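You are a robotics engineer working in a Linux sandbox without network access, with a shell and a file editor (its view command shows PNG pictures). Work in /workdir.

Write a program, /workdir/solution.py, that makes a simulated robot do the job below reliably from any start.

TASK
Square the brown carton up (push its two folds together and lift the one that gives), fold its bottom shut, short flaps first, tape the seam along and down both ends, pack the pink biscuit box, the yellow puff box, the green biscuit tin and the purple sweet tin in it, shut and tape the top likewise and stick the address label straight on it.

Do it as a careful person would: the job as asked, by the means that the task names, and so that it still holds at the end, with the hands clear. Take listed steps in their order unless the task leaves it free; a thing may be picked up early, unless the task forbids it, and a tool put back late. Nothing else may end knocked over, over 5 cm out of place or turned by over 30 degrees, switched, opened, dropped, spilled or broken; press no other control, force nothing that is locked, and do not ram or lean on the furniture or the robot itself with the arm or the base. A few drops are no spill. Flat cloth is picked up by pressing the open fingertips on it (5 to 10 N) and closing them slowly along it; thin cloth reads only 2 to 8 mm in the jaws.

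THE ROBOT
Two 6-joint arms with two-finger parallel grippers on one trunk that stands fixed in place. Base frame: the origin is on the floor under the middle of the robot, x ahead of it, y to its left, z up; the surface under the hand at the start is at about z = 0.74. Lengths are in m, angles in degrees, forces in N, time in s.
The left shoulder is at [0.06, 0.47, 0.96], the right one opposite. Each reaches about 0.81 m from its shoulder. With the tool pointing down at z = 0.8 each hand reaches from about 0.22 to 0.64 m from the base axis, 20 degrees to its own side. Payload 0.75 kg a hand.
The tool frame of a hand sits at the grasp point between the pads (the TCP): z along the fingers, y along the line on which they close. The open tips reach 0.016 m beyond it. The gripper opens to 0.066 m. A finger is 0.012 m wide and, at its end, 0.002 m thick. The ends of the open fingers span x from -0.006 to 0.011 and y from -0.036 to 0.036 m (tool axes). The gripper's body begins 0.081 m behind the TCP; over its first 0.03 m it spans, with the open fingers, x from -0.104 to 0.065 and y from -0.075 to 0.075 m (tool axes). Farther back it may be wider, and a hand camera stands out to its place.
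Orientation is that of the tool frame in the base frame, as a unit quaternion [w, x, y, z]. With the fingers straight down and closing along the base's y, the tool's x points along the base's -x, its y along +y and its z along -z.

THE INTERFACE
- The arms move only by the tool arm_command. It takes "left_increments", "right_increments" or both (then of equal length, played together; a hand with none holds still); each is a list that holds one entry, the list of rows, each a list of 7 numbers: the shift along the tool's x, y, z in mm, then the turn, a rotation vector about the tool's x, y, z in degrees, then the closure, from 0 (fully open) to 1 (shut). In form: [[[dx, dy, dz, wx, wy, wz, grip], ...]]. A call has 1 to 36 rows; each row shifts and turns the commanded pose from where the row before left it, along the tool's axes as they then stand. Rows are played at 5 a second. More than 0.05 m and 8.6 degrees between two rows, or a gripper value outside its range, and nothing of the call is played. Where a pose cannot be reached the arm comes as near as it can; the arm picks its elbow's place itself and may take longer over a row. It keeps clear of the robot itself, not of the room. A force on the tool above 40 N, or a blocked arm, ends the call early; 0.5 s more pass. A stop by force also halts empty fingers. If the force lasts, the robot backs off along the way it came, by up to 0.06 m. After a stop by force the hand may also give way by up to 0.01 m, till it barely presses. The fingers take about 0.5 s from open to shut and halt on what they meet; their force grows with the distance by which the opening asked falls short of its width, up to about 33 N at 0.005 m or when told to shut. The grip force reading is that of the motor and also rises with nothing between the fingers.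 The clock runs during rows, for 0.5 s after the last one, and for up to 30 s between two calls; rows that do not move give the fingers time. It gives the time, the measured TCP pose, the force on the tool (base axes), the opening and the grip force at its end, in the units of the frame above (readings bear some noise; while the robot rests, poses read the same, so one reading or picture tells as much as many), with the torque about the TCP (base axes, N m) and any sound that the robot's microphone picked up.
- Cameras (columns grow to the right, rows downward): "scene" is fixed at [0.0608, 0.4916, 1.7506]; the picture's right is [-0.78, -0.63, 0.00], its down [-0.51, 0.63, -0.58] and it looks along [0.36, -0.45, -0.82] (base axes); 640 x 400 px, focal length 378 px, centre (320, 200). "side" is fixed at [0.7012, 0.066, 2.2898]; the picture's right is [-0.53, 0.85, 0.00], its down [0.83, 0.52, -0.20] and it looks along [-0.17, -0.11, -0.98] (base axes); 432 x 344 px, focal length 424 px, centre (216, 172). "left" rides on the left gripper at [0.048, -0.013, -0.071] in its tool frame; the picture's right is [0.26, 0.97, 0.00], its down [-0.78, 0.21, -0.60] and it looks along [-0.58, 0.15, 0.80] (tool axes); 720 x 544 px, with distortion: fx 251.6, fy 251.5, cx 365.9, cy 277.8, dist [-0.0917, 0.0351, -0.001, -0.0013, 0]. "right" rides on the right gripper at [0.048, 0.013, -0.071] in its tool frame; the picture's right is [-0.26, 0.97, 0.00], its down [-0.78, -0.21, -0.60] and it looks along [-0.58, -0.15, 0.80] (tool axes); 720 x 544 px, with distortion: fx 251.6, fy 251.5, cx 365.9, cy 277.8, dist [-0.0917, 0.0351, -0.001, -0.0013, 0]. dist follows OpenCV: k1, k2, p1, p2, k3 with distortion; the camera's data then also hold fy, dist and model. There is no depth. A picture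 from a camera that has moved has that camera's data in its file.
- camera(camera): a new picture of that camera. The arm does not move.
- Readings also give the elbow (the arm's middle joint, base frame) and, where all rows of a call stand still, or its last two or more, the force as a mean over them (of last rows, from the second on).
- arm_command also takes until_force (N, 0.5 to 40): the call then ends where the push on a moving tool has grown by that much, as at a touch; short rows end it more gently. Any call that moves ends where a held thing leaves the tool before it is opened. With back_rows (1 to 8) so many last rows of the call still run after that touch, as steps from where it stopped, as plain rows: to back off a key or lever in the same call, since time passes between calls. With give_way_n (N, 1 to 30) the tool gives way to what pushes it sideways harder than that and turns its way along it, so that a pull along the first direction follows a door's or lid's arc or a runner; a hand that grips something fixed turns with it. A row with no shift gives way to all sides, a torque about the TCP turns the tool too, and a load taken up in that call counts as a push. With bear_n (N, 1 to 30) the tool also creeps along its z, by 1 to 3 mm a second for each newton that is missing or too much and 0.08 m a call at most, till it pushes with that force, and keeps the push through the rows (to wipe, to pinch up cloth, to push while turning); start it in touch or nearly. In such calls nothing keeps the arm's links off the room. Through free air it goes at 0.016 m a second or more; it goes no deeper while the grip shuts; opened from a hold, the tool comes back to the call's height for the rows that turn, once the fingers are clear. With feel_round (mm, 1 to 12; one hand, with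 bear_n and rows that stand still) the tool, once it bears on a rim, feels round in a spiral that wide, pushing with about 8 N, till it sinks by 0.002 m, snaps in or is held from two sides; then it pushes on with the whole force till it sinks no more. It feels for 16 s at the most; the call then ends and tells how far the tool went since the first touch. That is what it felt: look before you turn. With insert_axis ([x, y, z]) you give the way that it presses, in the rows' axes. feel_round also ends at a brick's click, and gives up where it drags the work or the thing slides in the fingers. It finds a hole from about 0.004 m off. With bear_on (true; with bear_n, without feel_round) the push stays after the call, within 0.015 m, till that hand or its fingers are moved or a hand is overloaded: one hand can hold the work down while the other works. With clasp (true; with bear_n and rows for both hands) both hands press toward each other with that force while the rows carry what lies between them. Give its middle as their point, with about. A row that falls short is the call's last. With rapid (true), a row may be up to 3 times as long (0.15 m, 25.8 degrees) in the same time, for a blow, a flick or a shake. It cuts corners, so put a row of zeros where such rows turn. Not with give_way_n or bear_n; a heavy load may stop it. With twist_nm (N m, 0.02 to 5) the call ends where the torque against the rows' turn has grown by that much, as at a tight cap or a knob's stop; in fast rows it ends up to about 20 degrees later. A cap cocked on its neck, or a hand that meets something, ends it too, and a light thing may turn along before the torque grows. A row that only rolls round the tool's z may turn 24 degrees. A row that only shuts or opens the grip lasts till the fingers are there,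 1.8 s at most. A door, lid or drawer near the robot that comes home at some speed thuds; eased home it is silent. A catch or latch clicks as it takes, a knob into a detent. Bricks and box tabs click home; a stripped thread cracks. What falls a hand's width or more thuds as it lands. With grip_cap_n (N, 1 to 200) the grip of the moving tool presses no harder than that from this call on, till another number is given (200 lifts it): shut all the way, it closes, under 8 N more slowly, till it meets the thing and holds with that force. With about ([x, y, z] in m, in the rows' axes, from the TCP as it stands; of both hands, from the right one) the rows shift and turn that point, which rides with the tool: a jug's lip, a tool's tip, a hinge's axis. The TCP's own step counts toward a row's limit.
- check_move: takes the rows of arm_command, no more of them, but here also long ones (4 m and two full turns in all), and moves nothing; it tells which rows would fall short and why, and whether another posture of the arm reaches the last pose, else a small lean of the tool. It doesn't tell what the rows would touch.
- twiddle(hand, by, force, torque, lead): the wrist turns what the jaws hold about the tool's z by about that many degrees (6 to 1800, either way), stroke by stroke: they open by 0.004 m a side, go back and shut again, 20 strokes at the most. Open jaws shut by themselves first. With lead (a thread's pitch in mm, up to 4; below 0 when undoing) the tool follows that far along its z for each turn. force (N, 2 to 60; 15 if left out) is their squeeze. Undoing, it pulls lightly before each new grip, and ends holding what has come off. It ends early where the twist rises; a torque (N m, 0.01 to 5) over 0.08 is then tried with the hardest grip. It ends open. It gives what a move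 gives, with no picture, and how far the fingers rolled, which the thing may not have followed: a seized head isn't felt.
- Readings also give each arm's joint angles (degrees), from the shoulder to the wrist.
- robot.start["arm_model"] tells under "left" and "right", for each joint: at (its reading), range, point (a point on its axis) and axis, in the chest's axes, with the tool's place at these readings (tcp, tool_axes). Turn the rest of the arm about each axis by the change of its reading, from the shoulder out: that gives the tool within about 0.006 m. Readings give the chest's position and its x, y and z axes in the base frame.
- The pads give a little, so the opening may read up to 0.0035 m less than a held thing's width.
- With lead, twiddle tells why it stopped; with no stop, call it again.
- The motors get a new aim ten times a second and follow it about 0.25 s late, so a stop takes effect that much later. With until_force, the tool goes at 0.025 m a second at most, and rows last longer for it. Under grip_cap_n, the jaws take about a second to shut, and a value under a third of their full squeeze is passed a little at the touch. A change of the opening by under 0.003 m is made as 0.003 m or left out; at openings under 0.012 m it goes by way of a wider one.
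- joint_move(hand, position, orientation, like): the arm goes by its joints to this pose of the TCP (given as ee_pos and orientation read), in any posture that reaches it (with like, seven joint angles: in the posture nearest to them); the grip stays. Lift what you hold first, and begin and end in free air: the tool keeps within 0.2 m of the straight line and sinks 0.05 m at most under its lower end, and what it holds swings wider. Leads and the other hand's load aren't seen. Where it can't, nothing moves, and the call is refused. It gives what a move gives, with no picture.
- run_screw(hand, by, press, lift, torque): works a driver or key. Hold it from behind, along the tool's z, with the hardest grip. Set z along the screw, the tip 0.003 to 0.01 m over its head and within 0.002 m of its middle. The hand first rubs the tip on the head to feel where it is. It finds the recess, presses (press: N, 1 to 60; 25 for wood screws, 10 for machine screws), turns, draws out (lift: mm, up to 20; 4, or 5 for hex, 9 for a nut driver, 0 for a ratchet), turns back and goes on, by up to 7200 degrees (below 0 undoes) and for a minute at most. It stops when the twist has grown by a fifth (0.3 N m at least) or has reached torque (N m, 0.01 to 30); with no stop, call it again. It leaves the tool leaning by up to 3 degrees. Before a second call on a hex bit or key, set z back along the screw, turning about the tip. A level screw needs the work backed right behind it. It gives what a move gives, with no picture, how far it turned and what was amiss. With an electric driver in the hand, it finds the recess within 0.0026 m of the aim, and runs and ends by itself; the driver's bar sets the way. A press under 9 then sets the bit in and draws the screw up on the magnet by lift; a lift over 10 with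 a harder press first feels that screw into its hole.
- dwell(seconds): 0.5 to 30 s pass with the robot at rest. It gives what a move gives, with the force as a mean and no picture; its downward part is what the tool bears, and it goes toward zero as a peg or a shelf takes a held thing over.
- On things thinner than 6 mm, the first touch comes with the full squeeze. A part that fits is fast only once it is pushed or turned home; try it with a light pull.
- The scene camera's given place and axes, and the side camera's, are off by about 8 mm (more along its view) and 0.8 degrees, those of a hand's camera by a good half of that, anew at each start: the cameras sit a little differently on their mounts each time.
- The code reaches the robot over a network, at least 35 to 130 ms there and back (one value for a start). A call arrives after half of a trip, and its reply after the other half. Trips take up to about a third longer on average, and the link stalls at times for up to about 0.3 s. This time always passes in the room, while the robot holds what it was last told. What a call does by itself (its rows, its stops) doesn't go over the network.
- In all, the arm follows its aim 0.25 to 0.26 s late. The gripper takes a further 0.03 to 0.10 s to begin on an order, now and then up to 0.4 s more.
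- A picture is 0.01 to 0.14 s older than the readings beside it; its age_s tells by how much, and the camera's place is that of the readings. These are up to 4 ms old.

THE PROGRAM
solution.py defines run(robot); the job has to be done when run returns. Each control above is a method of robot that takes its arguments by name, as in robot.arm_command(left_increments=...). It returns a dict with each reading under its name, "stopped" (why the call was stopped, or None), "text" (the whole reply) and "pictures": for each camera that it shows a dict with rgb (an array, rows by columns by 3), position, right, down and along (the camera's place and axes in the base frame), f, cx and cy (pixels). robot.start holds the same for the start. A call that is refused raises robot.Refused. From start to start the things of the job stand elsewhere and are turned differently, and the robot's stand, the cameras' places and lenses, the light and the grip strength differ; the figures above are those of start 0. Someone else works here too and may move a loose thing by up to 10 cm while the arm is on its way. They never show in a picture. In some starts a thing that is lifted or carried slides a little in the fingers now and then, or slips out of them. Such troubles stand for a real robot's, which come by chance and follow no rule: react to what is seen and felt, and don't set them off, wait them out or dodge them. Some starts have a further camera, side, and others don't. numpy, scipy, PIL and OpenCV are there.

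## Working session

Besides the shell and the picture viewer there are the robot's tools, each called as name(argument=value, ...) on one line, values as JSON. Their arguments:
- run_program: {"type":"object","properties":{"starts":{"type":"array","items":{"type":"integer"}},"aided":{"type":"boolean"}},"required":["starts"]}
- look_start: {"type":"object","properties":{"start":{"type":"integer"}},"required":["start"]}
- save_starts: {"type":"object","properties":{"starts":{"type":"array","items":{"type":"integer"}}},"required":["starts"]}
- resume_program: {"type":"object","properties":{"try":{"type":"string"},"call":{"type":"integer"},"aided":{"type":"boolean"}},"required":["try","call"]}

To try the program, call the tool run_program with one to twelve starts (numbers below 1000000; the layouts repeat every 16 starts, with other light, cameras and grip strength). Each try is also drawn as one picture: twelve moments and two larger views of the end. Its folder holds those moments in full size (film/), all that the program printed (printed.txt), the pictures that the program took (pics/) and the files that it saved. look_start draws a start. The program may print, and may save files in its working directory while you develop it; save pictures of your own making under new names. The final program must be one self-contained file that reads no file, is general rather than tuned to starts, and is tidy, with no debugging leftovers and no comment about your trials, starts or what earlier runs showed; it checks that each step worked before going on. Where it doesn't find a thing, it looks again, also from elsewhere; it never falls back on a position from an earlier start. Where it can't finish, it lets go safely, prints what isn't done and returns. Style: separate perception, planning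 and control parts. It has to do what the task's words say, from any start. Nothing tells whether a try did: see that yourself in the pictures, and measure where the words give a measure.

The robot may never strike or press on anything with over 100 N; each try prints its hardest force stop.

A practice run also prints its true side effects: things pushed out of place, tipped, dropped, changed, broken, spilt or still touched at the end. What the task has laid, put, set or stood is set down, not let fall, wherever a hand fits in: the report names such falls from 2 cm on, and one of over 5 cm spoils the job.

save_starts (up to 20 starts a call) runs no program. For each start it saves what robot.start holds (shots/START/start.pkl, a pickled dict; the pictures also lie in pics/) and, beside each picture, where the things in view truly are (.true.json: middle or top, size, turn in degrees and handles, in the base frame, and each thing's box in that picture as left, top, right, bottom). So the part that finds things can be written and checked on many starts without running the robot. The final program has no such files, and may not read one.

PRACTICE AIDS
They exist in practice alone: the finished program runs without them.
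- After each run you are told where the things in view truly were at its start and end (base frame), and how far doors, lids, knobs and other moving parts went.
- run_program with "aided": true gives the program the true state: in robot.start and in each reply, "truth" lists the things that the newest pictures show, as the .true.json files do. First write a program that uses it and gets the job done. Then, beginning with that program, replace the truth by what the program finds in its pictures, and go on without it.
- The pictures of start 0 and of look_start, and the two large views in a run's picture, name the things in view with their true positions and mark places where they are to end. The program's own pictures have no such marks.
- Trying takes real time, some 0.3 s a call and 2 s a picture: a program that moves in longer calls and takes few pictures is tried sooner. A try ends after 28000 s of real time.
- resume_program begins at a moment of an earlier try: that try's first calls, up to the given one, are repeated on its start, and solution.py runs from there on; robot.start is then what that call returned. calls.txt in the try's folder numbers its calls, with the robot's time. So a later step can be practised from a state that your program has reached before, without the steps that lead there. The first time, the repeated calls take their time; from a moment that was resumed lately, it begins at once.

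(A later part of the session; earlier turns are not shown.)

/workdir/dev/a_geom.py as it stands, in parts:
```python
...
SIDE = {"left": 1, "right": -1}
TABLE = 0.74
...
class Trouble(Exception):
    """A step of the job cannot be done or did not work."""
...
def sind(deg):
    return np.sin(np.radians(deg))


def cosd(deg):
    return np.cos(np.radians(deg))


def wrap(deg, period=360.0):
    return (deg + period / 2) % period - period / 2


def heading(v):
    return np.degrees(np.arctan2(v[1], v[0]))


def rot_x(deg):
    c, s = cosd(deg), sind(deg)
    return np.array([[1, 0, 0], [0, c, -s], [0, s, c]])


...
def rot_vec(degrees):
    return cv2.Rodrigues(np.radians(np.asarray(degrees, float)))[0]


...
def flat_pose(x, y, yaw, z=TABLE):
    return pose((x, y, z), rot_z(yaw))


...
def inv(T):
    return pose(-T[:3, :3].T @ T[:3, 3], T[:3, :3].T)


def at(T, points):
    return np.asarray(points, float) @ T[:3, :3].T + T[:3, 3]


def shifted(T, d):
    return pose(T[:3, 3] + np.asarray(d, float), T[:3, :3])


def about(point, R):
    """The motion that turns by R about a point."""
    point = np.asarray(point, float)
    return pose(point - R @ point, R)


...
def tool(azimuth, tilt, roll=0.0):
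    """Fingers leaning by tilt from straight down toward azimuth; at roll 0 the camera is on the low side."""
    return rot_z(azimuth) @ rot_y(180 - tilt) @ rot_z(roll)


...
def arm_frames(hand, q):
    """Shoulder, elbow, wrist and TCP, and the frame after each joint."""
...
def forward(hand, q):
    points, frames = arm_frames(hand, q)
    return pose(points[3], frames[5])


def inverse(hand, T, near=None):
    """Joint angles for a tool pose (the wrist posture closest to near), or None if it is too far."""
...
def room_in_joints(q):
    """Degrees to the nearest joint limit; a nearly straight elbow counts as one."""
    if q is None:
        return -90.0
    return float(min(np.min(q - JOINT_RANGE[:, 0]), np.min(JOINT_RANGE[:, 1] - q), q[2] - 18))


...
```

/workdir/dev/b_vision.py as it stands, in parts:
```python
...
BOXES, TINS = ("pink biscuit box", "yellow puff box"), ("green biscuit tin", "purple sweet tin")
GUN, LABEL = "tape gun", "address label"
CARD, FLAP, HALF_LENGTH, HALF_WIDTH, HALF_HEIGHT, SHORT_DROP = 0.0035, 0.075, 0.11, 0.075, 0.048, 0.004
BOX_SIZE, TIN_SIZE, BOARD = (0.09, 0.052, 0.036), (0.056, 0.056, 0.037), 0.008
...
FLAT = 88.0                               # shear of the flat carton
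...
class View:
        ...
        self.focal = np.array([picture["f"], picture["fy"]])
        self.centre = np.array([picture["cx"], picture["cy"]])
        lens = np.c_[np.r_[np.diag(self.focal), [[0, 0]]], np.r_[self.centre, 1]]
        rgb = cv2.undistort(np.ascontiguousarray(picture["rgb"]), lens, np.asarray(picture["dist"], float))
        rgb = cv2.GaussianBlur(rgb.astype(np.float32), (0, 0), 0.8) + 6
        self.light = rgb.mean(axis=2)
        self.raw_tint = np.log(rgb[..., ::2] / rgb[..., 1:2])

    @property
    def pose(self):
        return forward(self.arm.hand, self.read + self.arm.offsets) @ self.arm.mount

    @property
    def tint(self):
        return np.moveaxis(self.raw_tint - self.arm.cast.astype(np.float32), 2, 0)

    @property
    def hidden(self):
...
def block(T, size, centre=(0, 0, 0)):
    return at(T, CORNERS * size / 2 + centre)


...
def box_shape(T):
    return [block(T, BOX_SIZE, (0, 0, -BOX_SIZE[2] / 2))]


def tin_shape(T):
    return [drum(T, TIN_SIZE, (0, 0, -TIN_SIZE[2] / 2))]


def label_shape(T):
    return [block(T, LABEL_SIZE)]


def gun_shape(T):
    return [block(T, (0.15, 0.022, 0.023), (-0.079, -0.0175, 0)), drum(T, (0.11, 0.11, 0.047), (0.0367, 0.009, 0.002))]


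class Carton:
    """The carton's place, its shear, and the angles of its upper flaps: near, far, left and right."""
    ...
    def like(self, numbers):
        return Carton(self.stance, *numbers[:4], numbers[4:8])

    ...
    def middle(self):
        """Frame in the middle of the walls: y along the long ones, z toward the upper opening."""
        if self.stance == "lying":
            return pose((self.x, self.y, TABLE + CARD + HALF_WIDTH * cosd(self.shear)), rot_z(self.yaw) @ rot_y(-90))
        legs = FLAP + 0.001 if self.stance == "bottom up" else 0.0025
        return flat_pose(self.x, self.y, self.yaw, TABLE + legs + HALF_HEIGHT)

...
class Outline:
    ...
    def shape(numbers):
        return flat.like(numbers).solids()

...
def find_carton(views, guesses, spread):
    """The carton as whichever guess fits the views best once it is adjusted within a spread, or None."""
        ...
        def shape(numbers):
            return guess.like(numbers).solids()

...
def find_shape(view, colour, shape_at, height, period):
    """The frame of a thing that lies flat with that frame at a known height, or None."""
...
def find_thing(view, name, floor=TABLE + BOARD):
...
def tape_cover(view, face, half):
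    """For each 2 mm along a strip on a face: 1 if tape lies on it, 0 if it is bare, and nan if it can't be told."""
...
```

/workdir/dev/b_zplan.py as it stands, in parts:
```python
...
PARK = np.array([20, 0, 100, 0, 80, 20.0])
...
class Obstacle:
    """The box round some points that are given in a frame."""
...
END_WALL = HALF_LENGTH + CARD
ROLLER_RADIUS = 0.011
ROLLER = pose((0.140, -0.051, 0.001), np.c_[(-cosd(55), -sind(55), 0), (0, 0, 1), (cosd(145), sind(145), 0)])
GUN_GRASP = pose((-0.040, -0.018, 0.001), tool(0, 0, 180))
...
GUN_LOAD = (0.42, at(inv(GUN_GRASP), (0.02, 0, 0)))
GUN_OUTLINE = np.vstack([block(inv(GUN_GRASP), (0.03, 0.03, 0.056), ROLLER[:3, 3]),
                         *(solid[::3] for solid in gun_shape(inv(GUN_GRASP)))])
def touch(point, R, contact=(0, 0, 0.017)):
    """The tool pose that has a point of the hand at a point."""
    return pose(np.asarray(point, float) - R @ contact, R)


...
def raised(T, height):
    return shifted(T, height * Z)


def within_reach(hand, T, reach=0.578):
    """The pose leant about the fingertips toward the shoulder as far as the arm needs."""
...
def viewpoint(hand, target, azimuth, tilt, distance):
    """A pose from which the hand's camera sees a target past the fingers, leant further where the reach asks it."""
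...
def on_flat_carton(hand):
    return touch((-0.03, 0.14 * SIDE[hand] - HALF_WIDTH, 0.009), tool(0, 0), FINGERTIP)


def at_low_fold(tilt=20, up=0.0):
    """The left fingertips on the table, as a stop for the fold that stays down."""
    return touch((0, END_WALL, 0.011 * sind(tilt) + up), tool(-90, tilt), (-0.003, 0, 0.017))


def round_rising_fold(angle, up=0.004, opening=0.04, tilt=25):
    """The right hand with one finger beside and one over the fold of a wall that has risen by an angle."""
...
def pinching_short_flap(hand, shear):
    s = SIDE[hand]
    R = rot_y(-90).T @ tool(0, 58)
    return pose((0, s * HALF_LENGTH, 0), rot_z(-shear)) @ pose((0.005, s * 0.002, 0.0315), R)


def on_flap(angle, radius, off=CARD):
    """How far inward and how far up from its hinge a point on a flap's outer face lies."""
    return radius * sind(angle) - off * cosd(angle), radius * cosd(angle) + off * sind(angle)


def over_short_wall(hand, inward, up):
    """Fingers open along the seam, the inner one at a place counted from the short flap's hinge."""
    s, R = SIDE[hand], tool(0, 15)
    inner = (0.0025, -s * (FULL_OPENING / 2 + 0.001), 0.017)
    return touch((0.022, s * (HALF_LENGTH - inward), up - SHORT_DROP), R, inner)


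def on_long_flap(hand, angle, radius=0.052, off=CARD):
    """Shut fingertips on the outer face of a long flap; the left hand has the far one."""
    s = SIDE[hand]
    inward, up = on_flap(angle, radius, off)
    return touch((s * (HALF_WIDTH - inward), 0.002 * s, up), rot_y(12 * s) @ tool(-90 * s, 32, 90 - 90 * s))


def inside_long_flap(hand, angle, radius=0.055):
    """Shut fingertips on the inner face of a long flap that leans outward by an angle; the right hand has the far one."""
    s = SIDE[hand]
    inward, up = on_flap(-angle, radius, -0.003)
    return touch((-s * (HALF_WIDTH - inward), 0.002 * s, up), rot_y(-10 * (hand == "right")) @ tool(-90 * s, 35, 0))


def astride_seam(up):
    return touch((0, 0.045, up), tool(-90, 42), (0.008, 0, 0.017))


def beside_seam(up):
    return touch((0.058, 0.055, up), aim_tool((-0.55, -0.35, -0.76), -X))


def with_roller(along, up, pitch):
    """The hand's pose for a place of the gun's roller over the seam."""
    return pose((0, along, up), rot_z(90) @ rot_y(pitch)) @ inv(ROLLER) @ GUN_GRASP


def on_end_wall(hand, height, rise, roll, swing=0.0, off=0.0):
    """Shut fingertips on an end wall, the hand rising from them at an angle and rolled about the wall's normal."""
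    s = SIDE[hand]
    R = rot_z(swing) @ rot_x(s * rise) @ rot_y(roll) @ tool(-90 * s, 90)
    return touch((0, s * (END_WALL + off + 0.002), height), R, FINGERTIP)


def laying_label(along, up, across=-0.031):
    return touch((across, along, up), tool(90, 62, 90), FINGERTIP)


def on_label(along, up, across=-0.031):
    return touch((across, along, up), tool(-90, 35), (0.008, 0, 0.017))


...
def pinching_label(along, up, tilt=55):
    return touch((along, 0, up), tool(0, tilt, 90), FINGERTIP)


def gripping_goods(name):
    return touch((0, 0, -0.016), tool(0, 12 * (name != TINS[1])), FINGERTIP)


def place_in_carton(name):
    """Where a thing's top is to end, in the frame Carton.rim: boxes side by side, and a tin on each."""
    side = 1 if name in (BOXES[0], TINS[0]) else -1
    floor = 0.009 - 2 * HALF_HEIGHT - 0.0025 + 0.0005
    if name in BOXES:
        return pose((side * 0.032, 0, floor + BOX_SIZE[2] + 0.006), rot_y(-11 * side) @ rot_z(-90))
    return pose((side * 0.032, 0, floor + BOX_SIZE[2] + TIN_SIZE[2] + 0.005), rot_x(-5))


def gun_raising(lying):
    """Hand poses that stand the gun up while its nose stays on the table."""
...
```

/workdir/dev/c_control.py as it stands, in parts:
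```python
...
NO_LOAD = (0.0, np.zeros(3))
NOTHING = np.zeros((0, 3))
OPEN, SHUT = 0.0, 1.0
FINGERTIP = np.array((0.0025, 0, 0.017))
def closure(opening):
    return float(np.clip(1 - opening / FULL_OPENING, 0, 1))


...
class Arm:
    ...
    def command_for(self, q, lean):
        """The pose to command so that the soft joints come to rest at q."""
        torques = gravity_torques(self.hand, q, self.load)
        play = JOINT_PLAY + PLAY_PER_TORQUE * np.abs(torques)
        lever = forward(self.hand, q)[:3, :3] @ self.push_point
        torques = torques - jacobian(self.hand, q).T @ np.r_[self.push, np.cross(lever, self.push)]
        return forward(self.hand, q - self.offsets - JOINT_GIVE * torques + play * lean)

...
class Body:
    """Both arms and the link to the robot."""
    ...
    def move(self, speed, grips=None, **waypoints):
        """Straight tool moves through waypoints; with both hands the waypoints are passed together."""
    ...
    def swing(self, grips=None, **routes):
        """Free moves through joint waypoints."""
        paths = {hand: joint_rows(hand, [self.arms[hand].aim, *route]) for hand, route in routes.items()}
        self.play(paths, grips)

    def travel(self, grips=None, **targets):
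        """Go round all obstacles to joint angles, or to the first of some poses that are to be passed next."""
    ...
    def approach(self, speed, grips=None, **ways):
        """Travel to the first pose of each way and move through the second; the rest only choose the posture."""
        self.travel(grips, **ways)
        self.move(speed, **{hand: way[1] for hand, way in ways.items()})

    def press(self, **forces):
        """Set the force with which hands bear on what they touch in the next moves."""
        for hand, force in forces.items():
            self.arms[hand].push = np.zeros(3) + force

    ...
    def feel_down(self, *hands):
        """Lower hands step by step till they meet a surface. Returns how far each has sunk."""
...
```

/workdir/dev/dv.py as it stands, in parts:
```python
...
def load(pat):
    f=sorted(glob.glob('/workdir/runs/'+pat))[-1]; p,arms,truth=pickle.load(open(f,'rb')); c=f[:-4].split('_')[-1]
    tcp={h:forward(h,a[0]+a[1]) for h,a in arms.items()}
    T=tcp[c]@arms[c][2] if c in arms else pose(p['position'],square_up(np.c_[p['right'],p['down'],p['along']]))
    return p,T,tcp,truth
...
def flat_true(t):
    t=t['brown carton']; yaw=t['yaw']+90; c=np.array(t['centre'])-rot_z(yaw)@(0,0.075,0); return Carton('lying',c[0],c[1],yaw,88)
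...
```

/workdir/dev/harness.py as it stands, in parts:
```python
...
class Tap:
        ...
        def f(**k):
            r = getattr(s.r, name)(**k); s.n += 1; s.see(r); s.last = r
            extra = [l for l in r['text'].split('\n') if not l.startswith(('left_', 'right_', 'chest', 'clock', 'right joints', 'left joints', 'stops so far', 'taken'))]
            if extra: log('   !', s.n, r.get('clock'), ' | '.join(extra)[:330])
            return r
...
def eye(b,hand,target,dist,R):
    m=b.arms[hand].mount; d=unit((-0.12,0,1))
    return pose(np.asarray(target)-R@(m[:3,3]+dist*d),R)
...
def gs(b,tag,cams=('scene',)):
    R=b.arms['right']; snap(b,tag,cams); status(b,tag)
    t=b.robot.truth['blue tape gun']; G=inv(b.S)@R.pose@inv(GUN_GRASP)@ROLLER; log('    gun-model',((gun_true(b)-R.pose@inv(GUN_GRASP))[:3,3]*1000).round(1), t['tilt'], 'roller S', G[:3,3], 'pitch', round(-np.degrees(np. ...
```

```bash
cd /workdir; python3 - <<'E'
s=open('dev/b_zplan.py').read()
s=s.replace("floor = 0.009 - 2 * HALF_HEIGHT - 0.0025 + 0.0005","floor = 0.005 - 2 * HALF_HEIGHT")
s+='''

def free_lane(things, x, spare):
    """The middle of the room between the goods and the tools, within some distance of a line across the table."""
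    solids = [*gun_shape(things[GUN]), *(box_shape(things[name])[0] for name in BOXES),
              *(tin_shape(things[name])[0] for name in TINS)]
    points = np.vstack([solid for solid in solids if solid[:, 0].min() - spare < x < solid[:, 0].max() + spare]
                       + [(x, 0.3, 0), (x, -0.34, 0)])
    y = points[:, 1]
    return (y[y > 0].min() + y[y <= 0].max()) / 2
'''
open('dev/b_zplan.py','w').write(s)
s=open('dev/b_vision.py').read()
s=s.replace('''    @property
    def numbers(self):''','''    @staticmethod
    def lying_on(base, shear):
        x, y, _ = at(base, -HALF_WIDTH * sind(shear) * Y)
        return Carton("lying", x, y, heading(base[:3, 0]), shear)

    @staticmethod
    def standing(stance, place, flaps):
        return Carton(stance, *place[:2, 3], heading(place[:3, 0]), 0.0, flaps)

    def with_flaps(self, *flaps):
        return self.like(np.r_[self.numbers[:4], flaps])

    @property
    def numbers(self):''')
open('dev/b_vision.py','w').write(s)
E
cat > dev/d_job.py <<'E'


# ======================================================================
# The job
# ======================================================================

CALIBRATION_POSTURES = {
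    "left": [(51, 18, 100, 58, 60, 28), (56, 36, 79, 50, 43, 38), (50, 44, 59, 43, 90, 53),
             (54, 30, 77, 10, 99, -20), (58, 45, 48, -39, 99, -61), (47, 34, 71, -32, 67, -86),
             (45, 27, 87, -29, 30, -117), (53, 50, 51, -9, 34, -160), (67, 29, 94, -55, 67, -29),
             (40, 46, 55, -164, -39, 21), (50, 44, 59, -137, -90, -127), (57, 52, 49, 138, -58, 46),
             (53, 40, 74, 144, -23, 55), (61, 31, 78, 129, -70, 90), (51, 42, 55, 154, -95, 117),
             (41, 48, 60, 42, 33, 164)],
    "right": [(38, 14, 107, 40, 76, -4), (44, 46, 63, 35, 104, 2), (66, 25, 94, -41, 88, -25),
              (52, 49, 51, -38, 92, -84), (64, 48, 58, -45, 48, -155), (36, 35, 74, -14, 35, -150),
              (43, 18, 102, -59, 30, -84), (51, 34, 82, -124, -47, -102), (57, 40, 60, -153, -90, -110),
              (37, 35, 76, -164, -24, 6), (66, 31, 85, 159, -21, -6), (50, 43, 55, 148, -49, 30),
              (42, 39, 65, 161, -93, 102), (62, 20, 101, 124, -66, 119), (55, 28, 97, 65, 35, 36),
              (54, 38, 75, 11, 29, 164)]}
TAPING_PLACE = flat_pose(0.425, -0.035, 42)
BOTH_OPEN = dict.fromkeys(SIDE, OPEN)
BOTH_POINTED = dict.fromkeys(SIDE, closure(0.002))


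def require(condition, otherwise):
    if not condition:
        raise Trouble(otherwise)


def is_near(A, B, distance, degrees=180):
    D = inv(A) @ B
    return np.linalg.norm(D[:2, 3]) < distance and abs(heading(D[:3, 0])) <= degrees


def both(pose_of):
    return {hand: pose_of(hand) for hand in SIDE}


class Job:
    """The steps of the job. Each looks first, and raises Trouble unless it sees or feels that it has worked."""

    def __init__(self, robot):
        self.body = Body(robot)
        self.left, self.right = self.body.arms.values()
        self.carton = None
        self.things = {}
        self.way_back = None

    def steps(self):
        def shutting(side):
            return [(f"fold the short flaps of the {side}", self.fold_short_flaps),
                    (f"fold the long flaps of the {side}", self.fold_long_flaps), (f"tape the {side}", self.tape_seam)]

        return [("find the carton", self.calibrate), ("find the other things", self.survey),
                ("square the carton up", self.square_up), ("stand it bottom up", self.stand_up), *shutting("bottom"),
                ("set the carton straight", self.set_straight), ("turn it over", self.turn_over),
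                ("open its flaps wide", self.spread_flaps),
                *((f"pack the {name}", partial(self.pack, name)) for name in BOXES + TINS),
                *shutting("top"), ("stick the label on", self.stick_label), ("take the hands away", self.park)]

    # ---- looking

    def calibrate(self):
        body, views = self.body, []
        for hand in SIDE:
            body.place(hand, forward(hand, PARK))
        for hand, postures in CALIBRATION_POSTURES.items():
            for posture in postures:
                body.swing(**{hand: [np.array(posture, float)]})
                views += body.views(hand)
            body.swing(**{hand: [PARK]})
        carton = calibrate(views)
        require(carton, "the flat carton is not seen, or it was moved meanwhile")
        for arm in body.arms.values():
            arm.aim, arm.synced = arm.joints, False
        self.expect(carton)

    def survey(self):
        for hand, names in (("left", BOXES + TINS), ("right", (GUN, LABEL))):
            for x, y, azimuth in ((0.43, 0.37, 0), (0.52, 0.3, -30), (0.34, 0.42, 30), (0.45, 0.55, 20), (0.6, 0.4, 0)):
                missing = [name for name in names if name not in self.things]
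                if missing:
                    view = self.look(hand, (x, y * SIDE[hand], TABLE + 0.04), azimuth * SIDE[hand], 5, 0.33)
                    found = {name: find_thing(view, name) for name in missing}
                    self.things.update({name: place for name, place in found.items() if place is not None})
        missing = [name for name in (*BOXES, *TINS, GUN, LABEL) if name not in self.things]
        require(not missing, "not seen: " + ", ".join(missing))
        self.body.obstacles["leaflet"] = Obstacle(self.things[LABEL], [(0.11, -0.4, -0.1), (0.4, 0.25, 0.2)])

    def look(self, hand, target, azimuth, tilt, distance):
        self.body.travel({hand: OPEN}, **{hand: [viewpoint(hand, np.array(target), azimuth, tilt, distance)]})
        return self.body.views(hand)[0]

    def see_thing(self, name):
        hand = "left" if name in BOXES + TINS else "right"
        for azimuth, tilt, distance in ((0, 5, 0.25), (40, 15, 0.33), (-40, 15, 0.33)):
            place = find_thing(self.look(hand, self.things[name][:3, 3], azimuth, tilt, distance), name)
            if place is not None:
                self.things[name] = place
                return place
        raise Trouble(f"the {name} is not seen")

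    def expect(self, carton):
        frame = flat_pose(carton.x, carton.y, carton.yaw)
        self.body.obstacles["carton"] = Obstacle(frame, at(inv(frame), np.vstack(carton.solids())))
        self.carton = carton
        return carton

    def see_carton(self, *others, spread=(3, 8, 8, 8, 8), hands=tuple(SIDE)):
        """Measure the carton, which is as expected or like one of the others."""
        target = self.carton.middle[:3, 3]
        for azimuth, tilt, distance in ((50, 30, 0.33), (25, 20, 0.38), (80, 35, 0.38)):
            self.body.travel(dict.fromkeys(hands, OPEN),
                             **{hand: [viewpoint(hand, target, -SIDE[hand] * azimuth, tilt, distance)] for hand in hands})
            carton = find_carton(self.body.views(*hands), [self.carton, *others], np.array(spread, float))
            if carton:
                return self.expect(carton)
        raise Trouble("the carton is not seen as it should be")

    def push_both(self, frame, left, right):
        self.body.press(left=frame[:3, :3] @ left, right=frame[:3, :3] @ right)

    # ---- squaring up

    def square_up(self):
        place = flat_pose(0.45, np.clip(free_lane(self.things, 0.45, 0.13) + 0.065, 0.01, 0.05), 0)
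        for _ in range(7):
            others = [Carton.lying_on(self.carton.base, shear) for shear in (FLAT, 60, 30)]
            carton = self.see_carton(*others, spread=(15, 0, 0, 0, 0))
            if abs(carton.shear) < 18:
                return
            if carton.shear > 80 and not is_near(carton.base, place, 0.014, 4):
                self.drag_flat(place)
            else:
                self.raise_walls()
        raise Trouble("the carton does not stay open")

    def drag_flat(self, place):
        body, base = self.body, self.carton.base

        def tips(hand, frame, up):
            return within_reach(hand, raised(frame @ on_flat_carton(hand), up))

        way = [blend(base, place, t) for t in (0.25, 0.5, 0.75, 1)]
        body.approach(0.12, BOTH_OPEN, **both(lambda h: [tips(h, base, 0.1), tips(h, base, 0.008), tips(h, place, 0)]))
        sunk = body.feel_down(*SIDE)
        body.press(left=-6 * Z, right=-6 * Z)
        body.move(0.06, **both(lambda h: [tips(h, frame, 0.008 - sunk[h]) for frame in way]))
        lag = np.mean([(arm.goal - arm.pose)[:3, 3] for arm in body.arms.values()], axis=0) * (1, 1, 0)
        body.move(0.03, **both(lambda h: shifted(body.arms[h].goal, lag)))
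        body.press(left=0, right=0)
        body.move(0.04, **both(lambda h: tips(h, place, 0.012)))
        body.move(0.15, **both(lambda h: tips(h, place, 0.1)))
        self.expect(Carton.lying_on(place, FLAT))

    def raise_walls(self):
        """Push the folds together, lift the right one, and bend the walls past square so that they stay open."""
        body, base, angle = self.body, self.carton.base, max(90 - self.carton.shear, 2.0)
        flat = angle < 10
        fold = round_rising_fold(2.0 if flat else angle, 0.006 if flat else 0.008)
        body.approach(0.12, {"left": OPEN, "right": closure(0.04)},
                      left=[base @ shifted(at_low_fold(), (0, 0.016, up)) for up in (0.11, 0.008)],
                      right=[base @ shifted(fold, (0, -0.016, up)) for up in (0.11, 0.008)])
        sunk = body.feel_down(*(SIDE if flat else ["left"]))
        level = {hand: (0.008 - sunk.get(hand, 0.008)) * Z for hand in SIDE}

        def bend(frame, start, end, push, tilt, up=0.004):
            self.push_both(frame, (0, -push[0], -1), (0, push[0], -push[1]))
            right = [within_reach("right", shifted(frame @ round_rising_fold(a, up), level["right"]))
                     for a in np.linspace(start, end, 6)[1:]]
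            stop = {"left": shifted(frame @ at_low_fold(tilt, 0.003 * (tilt > 30)), level["left"])} if tilt else {}
            body.move(0.05, right=right, **stop)

        self.push_both(base, (0, -3, -1), (0, 3, -flat))
        body.move(0.025, left=shifted(base @ at_low_fold(), level["left"]), right=shifted(base @ fold, level["right"]))
        if flat:
            bend(base, 2, 14, (6, 0), 20, 0.006)
            bend(base, 14, 18, (12, 2), 20, 0.006)
            angle = 18
        if angle < 50:
            bend(base, angle, 50, (9, 3), 20)
            angle = 50
        span = at(self.left.pose, FINGERTIP) - at(self.right.pose, FINGERTIP)
        require(span @ base[:3, 1] < 0.33, "the fold does not give")
        base = flat_pose(0.45, min(base[1, 3], -0.02), 0)
        bend(base, angle, angle, (7, 3), 53)
        for end, push in ((70, (6, 4)), (93, (4, 8))):
            bend(base, angle, max(angle, end), push, 53)
            angle = max(angle, end)
        body.press(left=0, right=(0, 3, -12))
        body.move(0.05, left=shifted(self.left.goal, (0, 0.012, 0.015)), right=self.right.goal)
        body.move(0.15, left=[shifted(self.left.goal, d) for d in ((0, 0.01, 0.07), (0, 0.13, 0.13))])
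        for start, push in ((93, (2, 9)), (107, (1, 6)), (121, (0, 4))):
            bend(base, start, start + 14, push, None, 0.002)
        body.press(left=0, right=0)
        body.move(0.04, right=[shifted(self.right.goal, (0, -back, up)) for back, up in ((0.015, 0.03), (0.04, 0.05), (0.07, 0.075))])
        body.move(0.15, right=shifted(self.right.goal, (0, -0.05, 0.04)))
        self.expect(Carton.lying_on(base, 9))

    def stand_up(self):
        """Take the carton by its short bottom flaps and stand it on the open top ones."""
        body, carton = self.body, self.carton
        if carton.stance != "lying":
            carton = self.see_carton(Carton.lying_on(flat_pose(0.45, -0.02, 0), 9), spread=(8, 0, 0, 0, 0))
        if carton.stance == "lying":
            standing = Carton.standing("bottom up", flat_pose(0.37, -0.015, 0), (0, 0, 0, 0))
            way = [blend(carton.middle, standing.middle, a / 90) for a in range(0, 91, 10)]
            for frame, a in zip(way, range(0, 91, 10)):
                frame[2, 3] = TABLE + 0.012 + (HALF_HEIGHT + FLAP) * sind(a) + (HALF_WIDTH + CARD) * cosd(a)
            pinch = both(lambda h: carton.rim @ pinching_short_flap(h, carton.shear))
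            carry = both(lambda h: [frame @ pose(HALF_HEIGHT * Z) @ pinching_short_flap(h, 2) for frame in way + [standing.middle]])
            back = pose(-0.075 * Z)
            body.approach(0.12, BOTH_OPEN, **both(lambda h: [shifted(pinch[h] @ back, (0, 0.03 * SIDE[h], 0.09)), pinch[h] @ back, *carry[h]]))
            body.move(0.08, **pinch)
            body.hold(4, left=SHUT, right=SHUT)
            require(all(0.0012 < arm.width < 0.006 for arm in body.arms.values()), "the flaps are not in the fingers")
            self.expect(standing)
            body.move(0.1, **carry)
            body.hold(3, left=closure(0.03), right=closure(0.03))
            body.move(0.1, **both(lambda h: pose(carry[h][-1][:3, 3] + (-0.01, 0, 0.085), tool(0, -10))))
            self.see_carton()

    # ---- shutting

    def fold_short_flaps(self):
        """Fold the short flaps in, crease them against their walls, and by that grip set the carton aslant."""
        body, rim = self.body, self.see_carton().rim

        def pushing(hand, angle, radius=0.047, off=CARD):
            return within_reach(hand, rim @ over_short_wall(hand, *on_flap(angle, radius, off)))

        body.approach(0.1, BOTH_OPEN, **both(lambda h: [pushing(h, 0, 0.11, 0.035), pushing(h, 0, 0.055, 0.02), pushing(h, 80)]))
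        for start, inward, down in ((0, 3, 0), (40, 1, 2)):
            self.push_both(rim, (0, -inward, -down), (0, inward, -down))
            body.move(0.05, **both(lambda h: [pushing(h, start + step) for step in range(0, 41, 10)]))
        body.press(left=-3 * Z, right=-3 * Z)
        body.move(0.05, **both(lambda h: [rim @ over_short_wall(h, 0.045, -0.01), rim @ over_short_wall(h, 0.04, -0.03)]))
        body.press(left=0, right=0)
        shutting = [closure(opening) for opening in (0.05, 0.036, 0.024, 0.016, 0.011, 0.011)]
        body.hold(6, cap=200, left=shutting, right=shutting)

        aslant = self.expect(Carton.standing(self.carton.stance, TAPING_PLACE, (*self.carton.flaps[:2], 95, 95))).rim
        lift = 0.012 if self.carton.stance == "bottom up" else 0.002
        way = [raised(blend(rim, aslant, t), lift) for t in np.linspace(0, 1, 6)] + [aslant]
        body.move(0.07, **both(lambda h: [frame @ over_short_wall(h, 0.04, -0.03) for frame in way]))
        body.hold(4, left=OPEN, right=OPEN)
        body.move(0.1, **both(lambda h: [within_reach(h, aslant @ over_short_wall(h, *place), 0.585)
                                         for place in ((0.05, 0.01), (0.03, 0.11))]))
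        near, far = self.carton.flaps[:2]
        carton = self.see_carton(*(self.carton.with_flaps(near, far, *short) for short in ((10, 95), (95, 10))))
        require(min(carton.flaps[2:]) > 60, "a short flap stands open")

    def fold_long_flaps(self):
        body, rim = self.body, self.carton.rim
        off = 0.022 + FLAP * sind(max(0, -min(self.carton.flaps[:2])))
        body.approach(0.1, BOTH_POINTED, **both(lambda h: [
            within_reach(h, rim @ on_long_flap(h, *place)) for place in ((0, 0.105, off), (0, 0.048, off), (0,), (95,))]))
        for start, end, inward, down in ((0, 0, 4, 0), (0, 40, 6, 2), (40, 70, 3, 6), (70, 95, 0, 9)):
            self.push_both(rim, (-inward, 0, -down), (inward, 0, -down))
            body.move(0.05, **both(lambda h: [rim @ on_long_flap(h, a) for a in np.linspace(start, end, 5)]))
        body.press(left=0, right=0)
        body.move(0.1, **both(lambda h: [rim @ on_long_flap(h, 60), rim @ on_long_flap(h, 30),
                                         rim @ shifted(on_long_flap(h, 25), (0, 0.05 * SIDE[h], 0.06))]))
        self.expect(self.carton.with_flaps(45, 45, 95, 95))
        carton = self.see_carton(*(self.carton.with_flaps(*long, 95, 95) for long in ((0, 45), (45, 0))), spread=(3, 12, 12, 0, 0))
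        require(min(carton.flaps[:2]) > 18, "a long flap stands open")

    def tape_seam(self):
        body, shut = self.body, (90, 90, 95, 95)
        rim = self.see_carton(self.carton.with_flaps(45, 45, 95, 95), spread=(3, 12, 12, 0, 0)).rim
        body.approach(0.1, {"left": OPEN}, left=[rim @ astride_seam(up) for up in (0.09, 0.03, 0)])
        body.press(left=-12 * Z)
        body.move(0.05, left=rim @ astride_seam(0))
        require((self.left.pose - self.left.goal)[2, 3] < 0.014, "the long flaps do not go down")
        self.expect(self.carton.with_flaps(*shut))
        rim = self.see_carton(spread=(2, 0, 0, 0, 0), hands=["right"]).rim
        self.take_gun()
        self.run_tape(rim)
        self.put_gun_back()
        require(self.seam_is_taped(), "the tape does not cover the seam and both ends")

    def take_gun(self):
        body, right = self.body, self.right
        gun = self.see_thing(GUN)
        for _ in range(3):
            grasp = gun @ pose(GUN_GRASP[:3, 3], rot_x(7) @ GUN_GRASP[:3, :3])
            above = about(grasp[:3, 3], rot_vec(5 * gun[:3, 0])) @ grasp @ pose(-0.13 * Z)
            raising = gun_raising(shifted(gun, -0.05 * X))
            body.approach(0.1, {"right": closure(0.05)}, right=[above, grasp @ pose(-0.07 * Z), grasp, *raising])
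            seen = find_thing(body.views("right")[0], GUN)
            if seen is None or is_near(seen, gun, 0.009, 4):
                break
            gun = self.things[GUN] = seen
            body.move(0.1, right=above)
        body.move(0.06, right=grasp)
        body.hold(5, cap=200, right=SHUT)
        require(0.0195 < right.width < 0.0226, "the handle of the tape gun is not in the fingers")
        self.way_back, right.held = [*raising[::-1], grasp, above], GUN_OUTLINE
        body.move(0.05, right=raising[0])
        right.load = (0.25, np.zeros(3))
        body.move(0.1, right=raising[1:])
        right.load = GUN_LOAD
        body.move(0.12, right=raised(raising[-1], 0.15))

    def put_gun_back(self):
        body, right = self.body, self.right
        *lowering, grasp, above = self.way_back
        body.approach(0.15, right=[raised(lowering[0], 0.17), raised(lowering[0], 0.01), *lowering, grasp])
        right.load = (0.25, np.zeros(3))
        body.move(0.1, right=lowering)
        body.move(0.05, right=grasp)
        self.way_back, right.held, right.load = None, NOTHING, NO_LOAD
        body.hold(6, right=[SHUT, SHUT, closure(0.05)])
        body.move(0.1, right=[grasp @ pose(-0.05 * Z), above])

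    def run_tape(self, rim):
        """Roll the tape up the right end, along the seam and down the left end, and cut it by tipping the gun."""
        body, right = self.body, self.right
        wall, top, sink = END_WALL + ROLLER_RADIUS, 0.0015 + ROLLER_RADIUS, 0.0

        def roll(speed, along, up, *way):
            body.press(right=rim[:3, :3] @ (0, along, up))
            body.move(speed, right=[rim @ with_roller(*place) for place in way])

        def along_seam(y, pitch, down=9):
            roll(0.04, 3, -down, (y, top + sink, pitch))
            return np.clip(at(inv(rim) @ right.pose, right.push_point)[2] - top, -0.012, 0.01)

        right.push_point = at(inv(GUN_GRASP), ROLLER[:3, 3])
        body.approach(0.12, right=[rim @ with_roller(*place) for place in (
            (-0.15, 0.06, -45), (-0.14, -0.038, -72), (-wall, 0, -65), (-0.05, top, -25), (0.06, top, -20), (wall, -0.036, 22))])
        body.press(left=-18 * Z)
        body.hold(2, left=OPEN)
        roll(0.04, 0, 0, (-wall - 0.008, -0.038, -72))
        roll(0.02, 7, 1, (-wall, -0.038, -72))
        roll(0.03, 7, 3, (-wall, -0.002, -65))
        roll(0.03, 3.5, 3, (-wall + 0.003, 0.010, -55), (-END_WALL - 0.002, top + 0.004, -45))
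        roll(0.03, 2, -3, (-END_WALL + 0.008, top, -35))
        sink = along_seam(-0.095, -30)
        sink = along_seam(-0.05, -25)
        body.press(left=0)
        body.move(0.08, BOTH_POINTED, left=[rim @ astride_seam(0.025), rim @ beside_seam(0.03), rim @ beside_seam(0.008)])
        body.press(left=-15 * Z)
        body.move(0.04, left=rim @ beside_seam(0))
        for place in ((0.01, -25), (0.06, -20), (0.09, 0, 8), (0.108, 22, 7)):
            sink = along_seam(*place)
        roll(0.03, 2, -3, (wall + 0.01, top / 2 + sink, 22))
        roll(0.03, 0, 0, (wall + 0.006, sink / 2 - 0.003, 22))
        roll(0.03, -7, 0, (wall, sink / 2 - 0.003, 22))
        roll(0.03, -7, -1, (wall, sink / 2 - 0.034, 22))
        roll(0.02, -7, 0, (wall, sink / 2 - 0.034, 0))
        roll(0.04, 0, 0, (wall + 0.03, -0.034, 0))
        body.press(left=0)
        body.move(0.1, left=rim @ beside_seam(0.05))
        body.move(0.1, right=[rim @ with_roller(wall + 0.05, 0.03, -20), rim @ with_roller(0, 0.15, -20)])
        right.push_point = FINGERTIP

    def seam_is_taped(self):
        rim = self.carton.rim
        faces = {"top": (rim @ pose(0.0015 * Z), 0.104),
                 **both(lambda h: (rim @ pose((0, SIDE[h] * END_WALL, -0.016), rot_x(90)), 0.006))}
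        seen = {name: [] for name in faces}
        for turn, tilt in ((0, 30), (25, 15)):
            for hand, s in SIDE.items():
                view = self.look(hand, at(rim, (0, 0.08 * s, 0)), self.carton.yaw - s * (90 - turn) - 20 * (s < 0), tilt, 0.24)
                for name in ("top", hand):
                    seen[name].append(tape_cover(view, *faces[name]))
            if all(np.mean(np.fmax.reduce(covers) == 1) > 0.85 for covers in seen.values()):
                return True
        return False

    # ---- turning over

    def set_straight(self):
        """Drag the carton between the fingertips till its ends face the arms."""
        body = self.body
        place = flat_pose(0.38, np.clip(free_lane(self.things, 0.38, 0.04), -0.05, -0.01), 0)
        for _ in range(3):
            middle = self.see_carton(spread=(2, 0, 0, 0, 0)).middle
            if is_near(middle, place, 0.015, 5):
                return

            def tips(hand, frame, off=0.0, up=0.0):
                return within_reach(hand, frame @ on_end_wall(hand, up, 40, 90, -0.7 * heading(frame[:3, 0]), off), 0.583)

            body.approach(0.1, BOTH_POINTED, **both(lambda h: [tips(h, middle, 0.025, 0.1), tips(h, middle, 0.02)]))
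            body.move(0.04, **both(lambda h: tips(h, middle)))
            straight = self.expect(Carton.standing("bottom up", place, self.carton.flaps)).middle
            for frame in (blend(middle, straight, t) for t in np.linspace(0, 1, 5)):
                self.push_both(frame, -6 * Y, 6 * Y)
                body.move(0.08, **both(lambda h: tips(h, frame)))
            body.press(left=0, right=0)
            body.move(0.08, **both(lambda h: [tips(h, straight, 0.015), tips(h, straight, 0.025, 0.1)]))
        raise Trouble("the carton does not follow the fingers")

    def turn_over(self):
        """Hold the carton by its ends between the fingertips, and roll it over."""
        body = self.body
        if self.carton.stance == "bottom up":
            place = flat_pose(self.carton.x, self.carton.y, self.carton.yaw)

            def tips(*way):
                return both(lambda h: [place @ on_end_wall(h, up, rise, roll, 0, off) for up, rise, roll, off in way])

            rolling = [(0.19, 3, roll, 0) for roll in range(90, 271, 30)]
            body.approach(0.1, BOTH_POINTED, **tips((0.2, 25, 90, 0.02), (0.095, 12, 90, 0.011), *rolling, (0.083, 9, 270, 0)))
            body.move(0.04, **tips((0.095, 10, 90, 0)))
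            self.push_both(place, -7 * Y, 7 * Y)
            body.hold(2, **BOTH_POINTED)
            body.move(0.09, **tips(*rolling, (0.095, 9, 270, 0)))
            body.move(0.03, **tips((0.083, 10, 270, 0)))
            self.expect(Carton.standing("upright", place, (0, 0, 0, 0)))
            body.press(left=0, right=0)
            body.move(0.04, **tips((0.083, 10, 270, 0.008), (0.11, 10, 270, 0.016)))
            body.move(0.15, **tips((0.22, 5, 270, 0.04)))
        self.see_carton()

    def spread_flaps(self):
        """Bend the long flaps outward, so that a hand fits between them."""
        body, rim = self.body, self.carton.rim
        body.approach(0.1, BOTH_POINTED, **both(lambda h: [
            rim @ raised(inside_long_flap(h, -20), 0.06), rim @ inside_long_flap(h, -15), rim @ inside_long_flap(h, 80)]))
        for start, end, outward, down in ((-15, 20, 1, 0), (20, 50, 1, 1), (50, 80, 0, 2)):
            self.push_both(rim, (-outward, 0, -down), (outward, 0, -down))
            body.move(0.05, **both(lambda h: [rim @ inside_long_flap(h, a) for a in np.linspace(start, end, 4)]))
        body.press(left=0, right=0)
        body.move(0.1, **both(lambda h: [rim @ inside_long_flap(h, 50), rim @ inside_long_flap(h, 20),
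                                         rim @ shifted(inside_long_flap(h, 20), (0, 0.05 * SIDE[h], 0.1))]))
        self.expect(self.carton.with_flaps(-30, -30, 0, 0))
        carton = self.see_carton(self.carton.with_flaps(0, 0, 0, 0), spread=(3, 15, 15, 8, 8))
        require(max(carton.flaps[:2]) < -10, "a long flap is still in the way")

    # ---- packing and labelling

    def pack(self, name):
        body, left = self.body, self.left
        body.travel(right=PARK)
        hold, size = gripping_goods(name), (BOX_SIZE if name in BOXES else TIN_SIZE)

        def grasp_of(place):
            turn = wrap(heading(place[:3, 0]) + 70, 180) - 70 if name in BOXES else 0
            return flat_pose(*place[:2, 3], turn, place[2, 3]) @ hold

        grasp = grasp_of(self.see_thing(name))
        for _ in range(3):
            body.approach(0.15, {"left": OPEN}, left=[within_reach("left", raised(grasp, 0.13)), raised(grasp, 0.05), grasp])
            seen = find_thing(body.views("left")[0], name)
            if seen is None:
                break
            grasp, before, self.things[name] = grasp_of(seen), grasp, seen
            if is_near(grasp, before, 0.015, 10):
                break
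            body.move(0.15, left=within_reach("left", raised(before, 0.13)))
        body.move(0.06, left=[raised(grasp, 0.03), grasp])
        body.hold(6, cap=9, left=SHUT)
        require(abs(left.width - size[1] + 0.001) < 0.004, f"the {name} is not in the fingers")
        left.held = block(inv(hold), size, (0, 0, -size[2] / 2))
        body.move(0.15, left=within_reach("left", raised(grasp, 0.12)))

        rim, place = self.carton.rim, place_in_carton(name)
        way = [within_reach("left", rim @ shifted(place, (-inward * place[0, 3], 0, up)) @ hold, 0.585)
               for inward, up in ((1, 0.08 - place[2, 3] + size[2] + 0.02), (0.6, 0.1), (0.1, 0.02), (0, 0))]
        body.approach(0.1, left=way)
        require(left.width > size[1] - 0.006, f"the {name} has slipped out")
        body.move(0.08, left=way[2])
        body.move(0.04, left=way[3])
        require(left.width > size[1] - 0.006, f"the {name} has slipped out")
        left.held = NOTHING
        body.hold(3, left=closure(size[1] + 0.007))
        body.move(0.1, left=way[2::-1])

    def stick_label(self):
        body, right = self.body, self.right
        rim = self.see_carton(spread=(2, 0, 0, 0, 0)).rim
        label = self.see_thing(LABEL)
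        body.approach(0.08, {"right": closure(0.026)}, right=[
            label @ pinching_label(*place) for place in ((-0.09, 0.07), (-0.075, 0), (-0.045, 0), (-0.035, 0.15, 80))])
        body.move(0.04, right=label @ pinching_label(-0.045, 0))
        body.hold(4, cap=200, right=SHUT)
        body.move(0.03, right=[label @ pinching_label(-0.043, 0.02), label @ pinching_label(-0.038, 0.05)])
        body.move(0.05, right=[label @ pinching_label(-0.038, 0.1, 65), label @ pinching_label(-0.038, 0.15, 80)])

        laying = [rim @ laying_label(*place) for place in ((-0.04, 0.15), (-0.024, 0.075), (-0.024, 0.06), (-0.036, 0.035), (-0.042, 0.008))]
        body.approach(0.08, right=laying)
        body.move(0.04, right=laying[2:])
        body.approach(0.08, {"left": closure(0.04)}, left=[rim @ on_label(0.06, 0.07), rim @ on_label(0.045, 0.012)])
        self.dab(rim, 0.045, 0.01)
        body.move(0.03, right=[rim @ laying_label(-0.042, 0.011)] * 3, grips={"right": closure(0.012)})
        body.hold(3, right=closure(0.012))
        body.move(0.03, right=rim @ laying_label(-0.085, 0.016))
        body.move(0.1, right=rim @ touch((-0.08, -0.13, 0.08), tool(90, 45, 90), FINGERTIP))
        self.dab(rim, -0.02, -0.042)
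        body.press(left=0)
        body.move(0.1, left=rim @ on_label(0, 0.08))
        for azimuth, tilt in ((-50, 15), (-10, 25), (-90, 30)):
            view = self.look("left", at(rim, (-0.03, 0, 0)), azimuth, tilt, 0.24)
            stuck = find_shape(view, white, label_shape, rim[2, 3] + 0.002, 180)
            if stuck is not None and is_near(rim, stuck, 0.06):
                return require(abs(wrap(heading(stuck[:3, 0]) - self.carton.yaw - 90, 180)) < 10, "the label is askew")
        raise Trouble("the label is not seen on the carton")

    def dab(self, rim, *places):
        """Press the label on at some places along it, and stay on the last."""
        for along in places:
            self.body.press(left=0)
            self.body.move(0.06, left=[raised(self.left.goal, 0.01), rim @ on_label(along, 0.012)])
            self.body.press(left=-7 * Z)
            self.body.move(0.03, left=rim @ on_label(along, 0.001))

    # ---- ending, and getting out of trouble

    def park(self):
        self.body.travel(BOTH_OPEN, left=PARK, right=PARK)

    def let_go(self):
        """Lift the hands off the work, lay the tape gun back if it is held, and park."""
        body = self.body
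        body.press(left=0, right=0)
        for hand, arm in body.arms.items():
            arm.push_point = FINGERTIP
            holds_gun = hand == "right" and self.way_back and arm.width > 0.015
            if not holds_gun:
                arm.held, arm.load = NOTHING, NO_LOAD
                body.hold(3, **{hand: closure(arm.width + 0.014)})
            for height in (0.03, 0.05, 0.06):
                with suppress(Trouble):
                    body.move(0.1, **{hand: within_reach(hand, raised(arm.goal, height))})
        if len(self.right.held):
            self.put_gun_back()
        self.way_back = None
        self.park()
E
cat > dev/z_run.py <<'E'


def run(robot):
    job = Job(robot)
    steps = job.steps()
    for number, (what, step) in enumerate(steps):
        for _ in range(3):
            try:
                step()
                break
            except (Trouble, robot.Refused) as trouble:
                print(f"Trouble in trying to {what}: {trouble}")
                with suppress(Trouble, robot.Refused):
                    job.let_go()
        else:
            print("Not done:", "; ".join(what for what, _ in steps[number:]))
            return
    print("The carton is packed, taped and labelled.")
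E
sed -i '1i from contextlib import suppress\nfrom functools import partial\n' dev/a_geom.py
sed -i 's/body.move(0.08, BOTH_POINTED, left=/body.move(0.08, {"left": closure(0.002)}, left=/' dev/d_job.py
cat > dev/dry2.py <<'E'
"""kinematic dry run of the whole job over layouts, with clearances"""
exec(open('/workdir/dev/dv.py').read())
import json,time,traceback
GUNY={0:-0.42,2:-0.368,4:-0.42,5:-0.352,7:-0.394,9:-0.37,11:-0.47}
def layout(s):
    T={}
    for c in ('scene','side','left','right'):
        try: j=json.load(open(f'/workdir/shots/{s}/pics/000_{c}.true.json'))
        except: continue
        for t in (j if isinstance(j,list) else j.get('things',j.get('truth'))): T[t['name']]=t
    W={n:flat_pose(*T[n]['centre'][:2],T[n]['yaw']*(n in BOXES),T[n]['foot_top_z'][1]) for n in BOXES+TINS}
    t=T[LABEL]; W[LABEL]=flat_pose(*t['centre'][:2],t['yaw']+90,0.815)
    W[GUN]=flat_pose(0.36 if s in(5,7,8,9,11) else 0.41 if s in(0,12,13) else 0.46,GUNY.get(s,-0.35 if s%2 else -0.47),9,0.769)
    return W,flat_true(T)
def one(s,verbose):
    W,flat=layout(s); start=pickle.load(open(f'/workdir/shots/{s}/start.pkl','rb')); g=globals()
    class Fake:
        Refused=Exception
        def __init__(x): x.start=start
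    job=Job(Fake()); b=job.body; rows=[0,0]; worst={}; cur=['']
    obs={n:Obstacle(W[n],np.vstack((box_shape if n in BOXES else tin_shape)(np.eye(4)))) for n in BOXES+TINS}
    class Drum:
        def distance(x,p):
            l=at(inv(W[GUN]),p)-(0.0367,0.009,0); be=np.stack([np.hypot(l[...,0],l[...,1])-0.055,np.abs(l[...,2])-0.029],-1); return np.min(np.linalg.norm(np.maximum(be,0),axis=-1)+np.minimum(be.max(-1),0),axis=-1)
    obs.update(roll=Drum(),handle=Obstacle(W[GUN],gun_shape(np.eye(4))[0]),nose=Obstacle(W[GUN],[(0.09,-0.065,-0.029),(0.152,-0.03,0.029)]),feeder=Obstacle(W[LABEL],[(-0.033,-0.06,-0.075),(0.085,0.06,0)]),label=Obstacle(W[LABEL],label_shape(np.eye(4))[0]),leaflet=Obstacle(W[LABEL],[(0.11,-0.3,-0.075),(0.3,0.21,0.19)]))
    def rec(k,v,lim):
        if v<lim: k=(cur[0],)+k; worst[k]=min(worst.get(k,1e9),v)
    def send(steps,options):
        fn=[f.name for f in traceback.extract_stack() if hasattr(Job,f.name) and f.name!='__init__']; cur[0]=fn[-1]
        for h,part in steps.items():
            a=b.arms[h]; q=np.array([a.aim]+[p[0] for p in part]); rec((h[0],'jump'),-np.abs(np.diff(q,axis=0)).max(),-22); rec((h[0],'room'),min(room_in_joints(x) for x in q),5)
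            P=np.array([at(forward(h,x),a.outline) for x in q]); wr=np.array([arm_frames(h,x)[0][2] for x in q]); rec((h[0],'trunk'),1000*np.maximum(wr[:,0]-0.19,wr[:,2]-0.92).min(),0)
            rec((h[0],'table'),1000*(P[:,[i for i in range(P.shape[1]) if i%12>1 or i>23],2].min()-TABLE),8)
            for n,o in obs.items():
                if (n in('roll','handle','nose') and (len(b.arms['right'].held) or 'gun' in cur[0])) or (n in BOXES+TINS and n in gone) or (n=='label' and cur[0]=='stick_label'): continue
                rec((h[0],n[:6]),1000*o.distance(P).min(),10)
            a.aim,a.lean,a.command,a.grip=part[-1]; a.read=a.aim-a.offsets
            a.width=(1-a.grip)*0.066 if a.grip<1 else {'stand_up':0.0025,'take_gun':0.0218}.get(cur[0],0.053)
        rows[0]+=len(part)+2.5; rows[1]+=1; return None,len(part)
    def place(h,T):
        a=b.arms[h]; a.aim=inverse(h,T,a.joints); a.command=a.command_for(a.aim,0); a.read=a.aim-a.offsets; a.synced=True
    b.send=send; b.place=place; b.views=lambda *h:[None]*len(h); b.feel_down=lambda *h:dict.fromkeys(h,0.008); gone=set()
    g.update(calibrate=lambda v:flat,find_carton=lambda v,gs,sp:gs[0],find_thing=lambda v,n,**k:W[n],tape_cover=lambda *a:np.ones(5),find_shape=lambda *a:job.carton.rim@flat_pose(0,0,90,0))
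    out=[]
    for what,step in job.steps():
        if what.startswith('pack'): gone.add(what[9:])
        t0=time.time(); r0=rows[0]
        try: step()
        except Trouble as e: print(s,'FAIL',what,e,[(f.name,f.lineno) for f in traceback.extract_tb(e.__traceback__)][1:]); break
        out.append(f'{what[:14]} {(rows[0]-r0)*0.2:.0f}s/{time.time()-t0:.1f}')
    if verbose: print(*out,sep='; '); print('total',rows[0]*0.2,rows[1])
    return worst
ALL={}
for s in [int(a) for a in sys.argv[1:]] or range(16):
    for k,v in one(s,len(sys.argv)==2).items(): ALL.setdefault(k,{})[s]=round(v)
for k,v in ALL.items(): print(*k,dict(sorted(v.items(),key=lambda x:x[1])[:5]),len(v))
E
time python3 dev/dry2.py 2
```

```text
find the carto 115s/0.3; find the other 2s/0.0; square the car 32s/0.2; stand it botto 17s/0.2; fold the short 20s/0.2; fold the long  15s/0.1; tape the botto 98s/0.5; set the carton 22s/0.2; turn it over 33s/1.2; open its flaps 15s/0.3; pack the pink  26s/0.3; pack the yello 26s/0.3; pack the green 23s/0.3; pack the purpl 22s/0.3; fold the short 24s/0.2; fold the long  16s/0.1; tape the top 98s/0.5; stick the labe 50s/0.2; take the hands 2s/0.0
total 656.7 303
take_gun r room {2: 4} 1
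take_gun r table {2: -8} 1
take_gun r feeder {2: 2} 1
put_gun_back r table {2: -8} 1
put_gun_back r feeder {2: 2} 1
put_gun_back r room {2: 5} 1
stick_label r roll {2: 6} 1
real	0m5.890s
user	0m5.829s
sys	0m0.098s
```

```bash
cd /workdir; time python3 dev/dry2.py
```

```text
0 FAIL tape the bottom the right hand cannot reach [ 0.425 -0.436  0.984] [('tape_seam', 277), ('take_gun', 303), ('move', 237), ('joints_along', 85)]
8 FAIL tape the bottom the right hand cannot reach [ 0.375 -0.486  0.984] [('tape_seam', 277), ('take_gun', 303), ('move', 237), ('joints_along', 85)]
11 FAIL tape the bottom the right hand cannot reach [ 0.375 -0.486  0.984] [('tape_seam', 277), ('take_gun', 303), ('move', 237), ('joints_along', 85)]
12 FAIL tape the bottom the right hand cannot reach [ 0.425 -0.486  0.962] [('tape_seam', 277), ('take_gun', 303), ('move', 237), ('joints_along', 85)]
raise_walls l green  {0: 5, 15: 8} 2
take_gun r table {0: -8, 1: -8, 2: -8, 3: -8, 4: -8} 16
take_gun r feeder {2: 2, 0: 6, 7: 8} 3
raise_walls r roll {13: 5, 1: 9, 3: 9, 15: 9} 4
take_gun r room {6: 3, 10: 3, 14: 3, 1: 4, 2: 4} 9
put_gun_back r table {1: -8, 2: -8, 3: -8, 4: -8, 5: -8} 12
put_gun_back r room {4: 4, 6: 4, 10: 4, 14: 4, 1: 5} 8
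pack l table {1: 8, 4: 8, 5: 8, 7: 8, 9: 8} 7
run_tape r feeder {9: -1, 5: 1, 1: 5} 3
stick_label r roll {1: 6, 2: 6, 5: 6, 7: 6, 9: 6} 5
put_gun_back r feeder {2: 2, 7: 8} 2
raise_walls l purple {5: -1, 14: 4} 2
turn_over l green  {5: -8} 1
turn_over r roll {5: -10} 1
raise_walls l pink b {6: -1, 11: 2} 2
stick_label r nose {7: -6} 1
set_straight r leafle {9: 6} 1
stick_label r leafle {9: 9} 1
real	1m6.081s
user	1m5.626s
sys	0m0.261s
```

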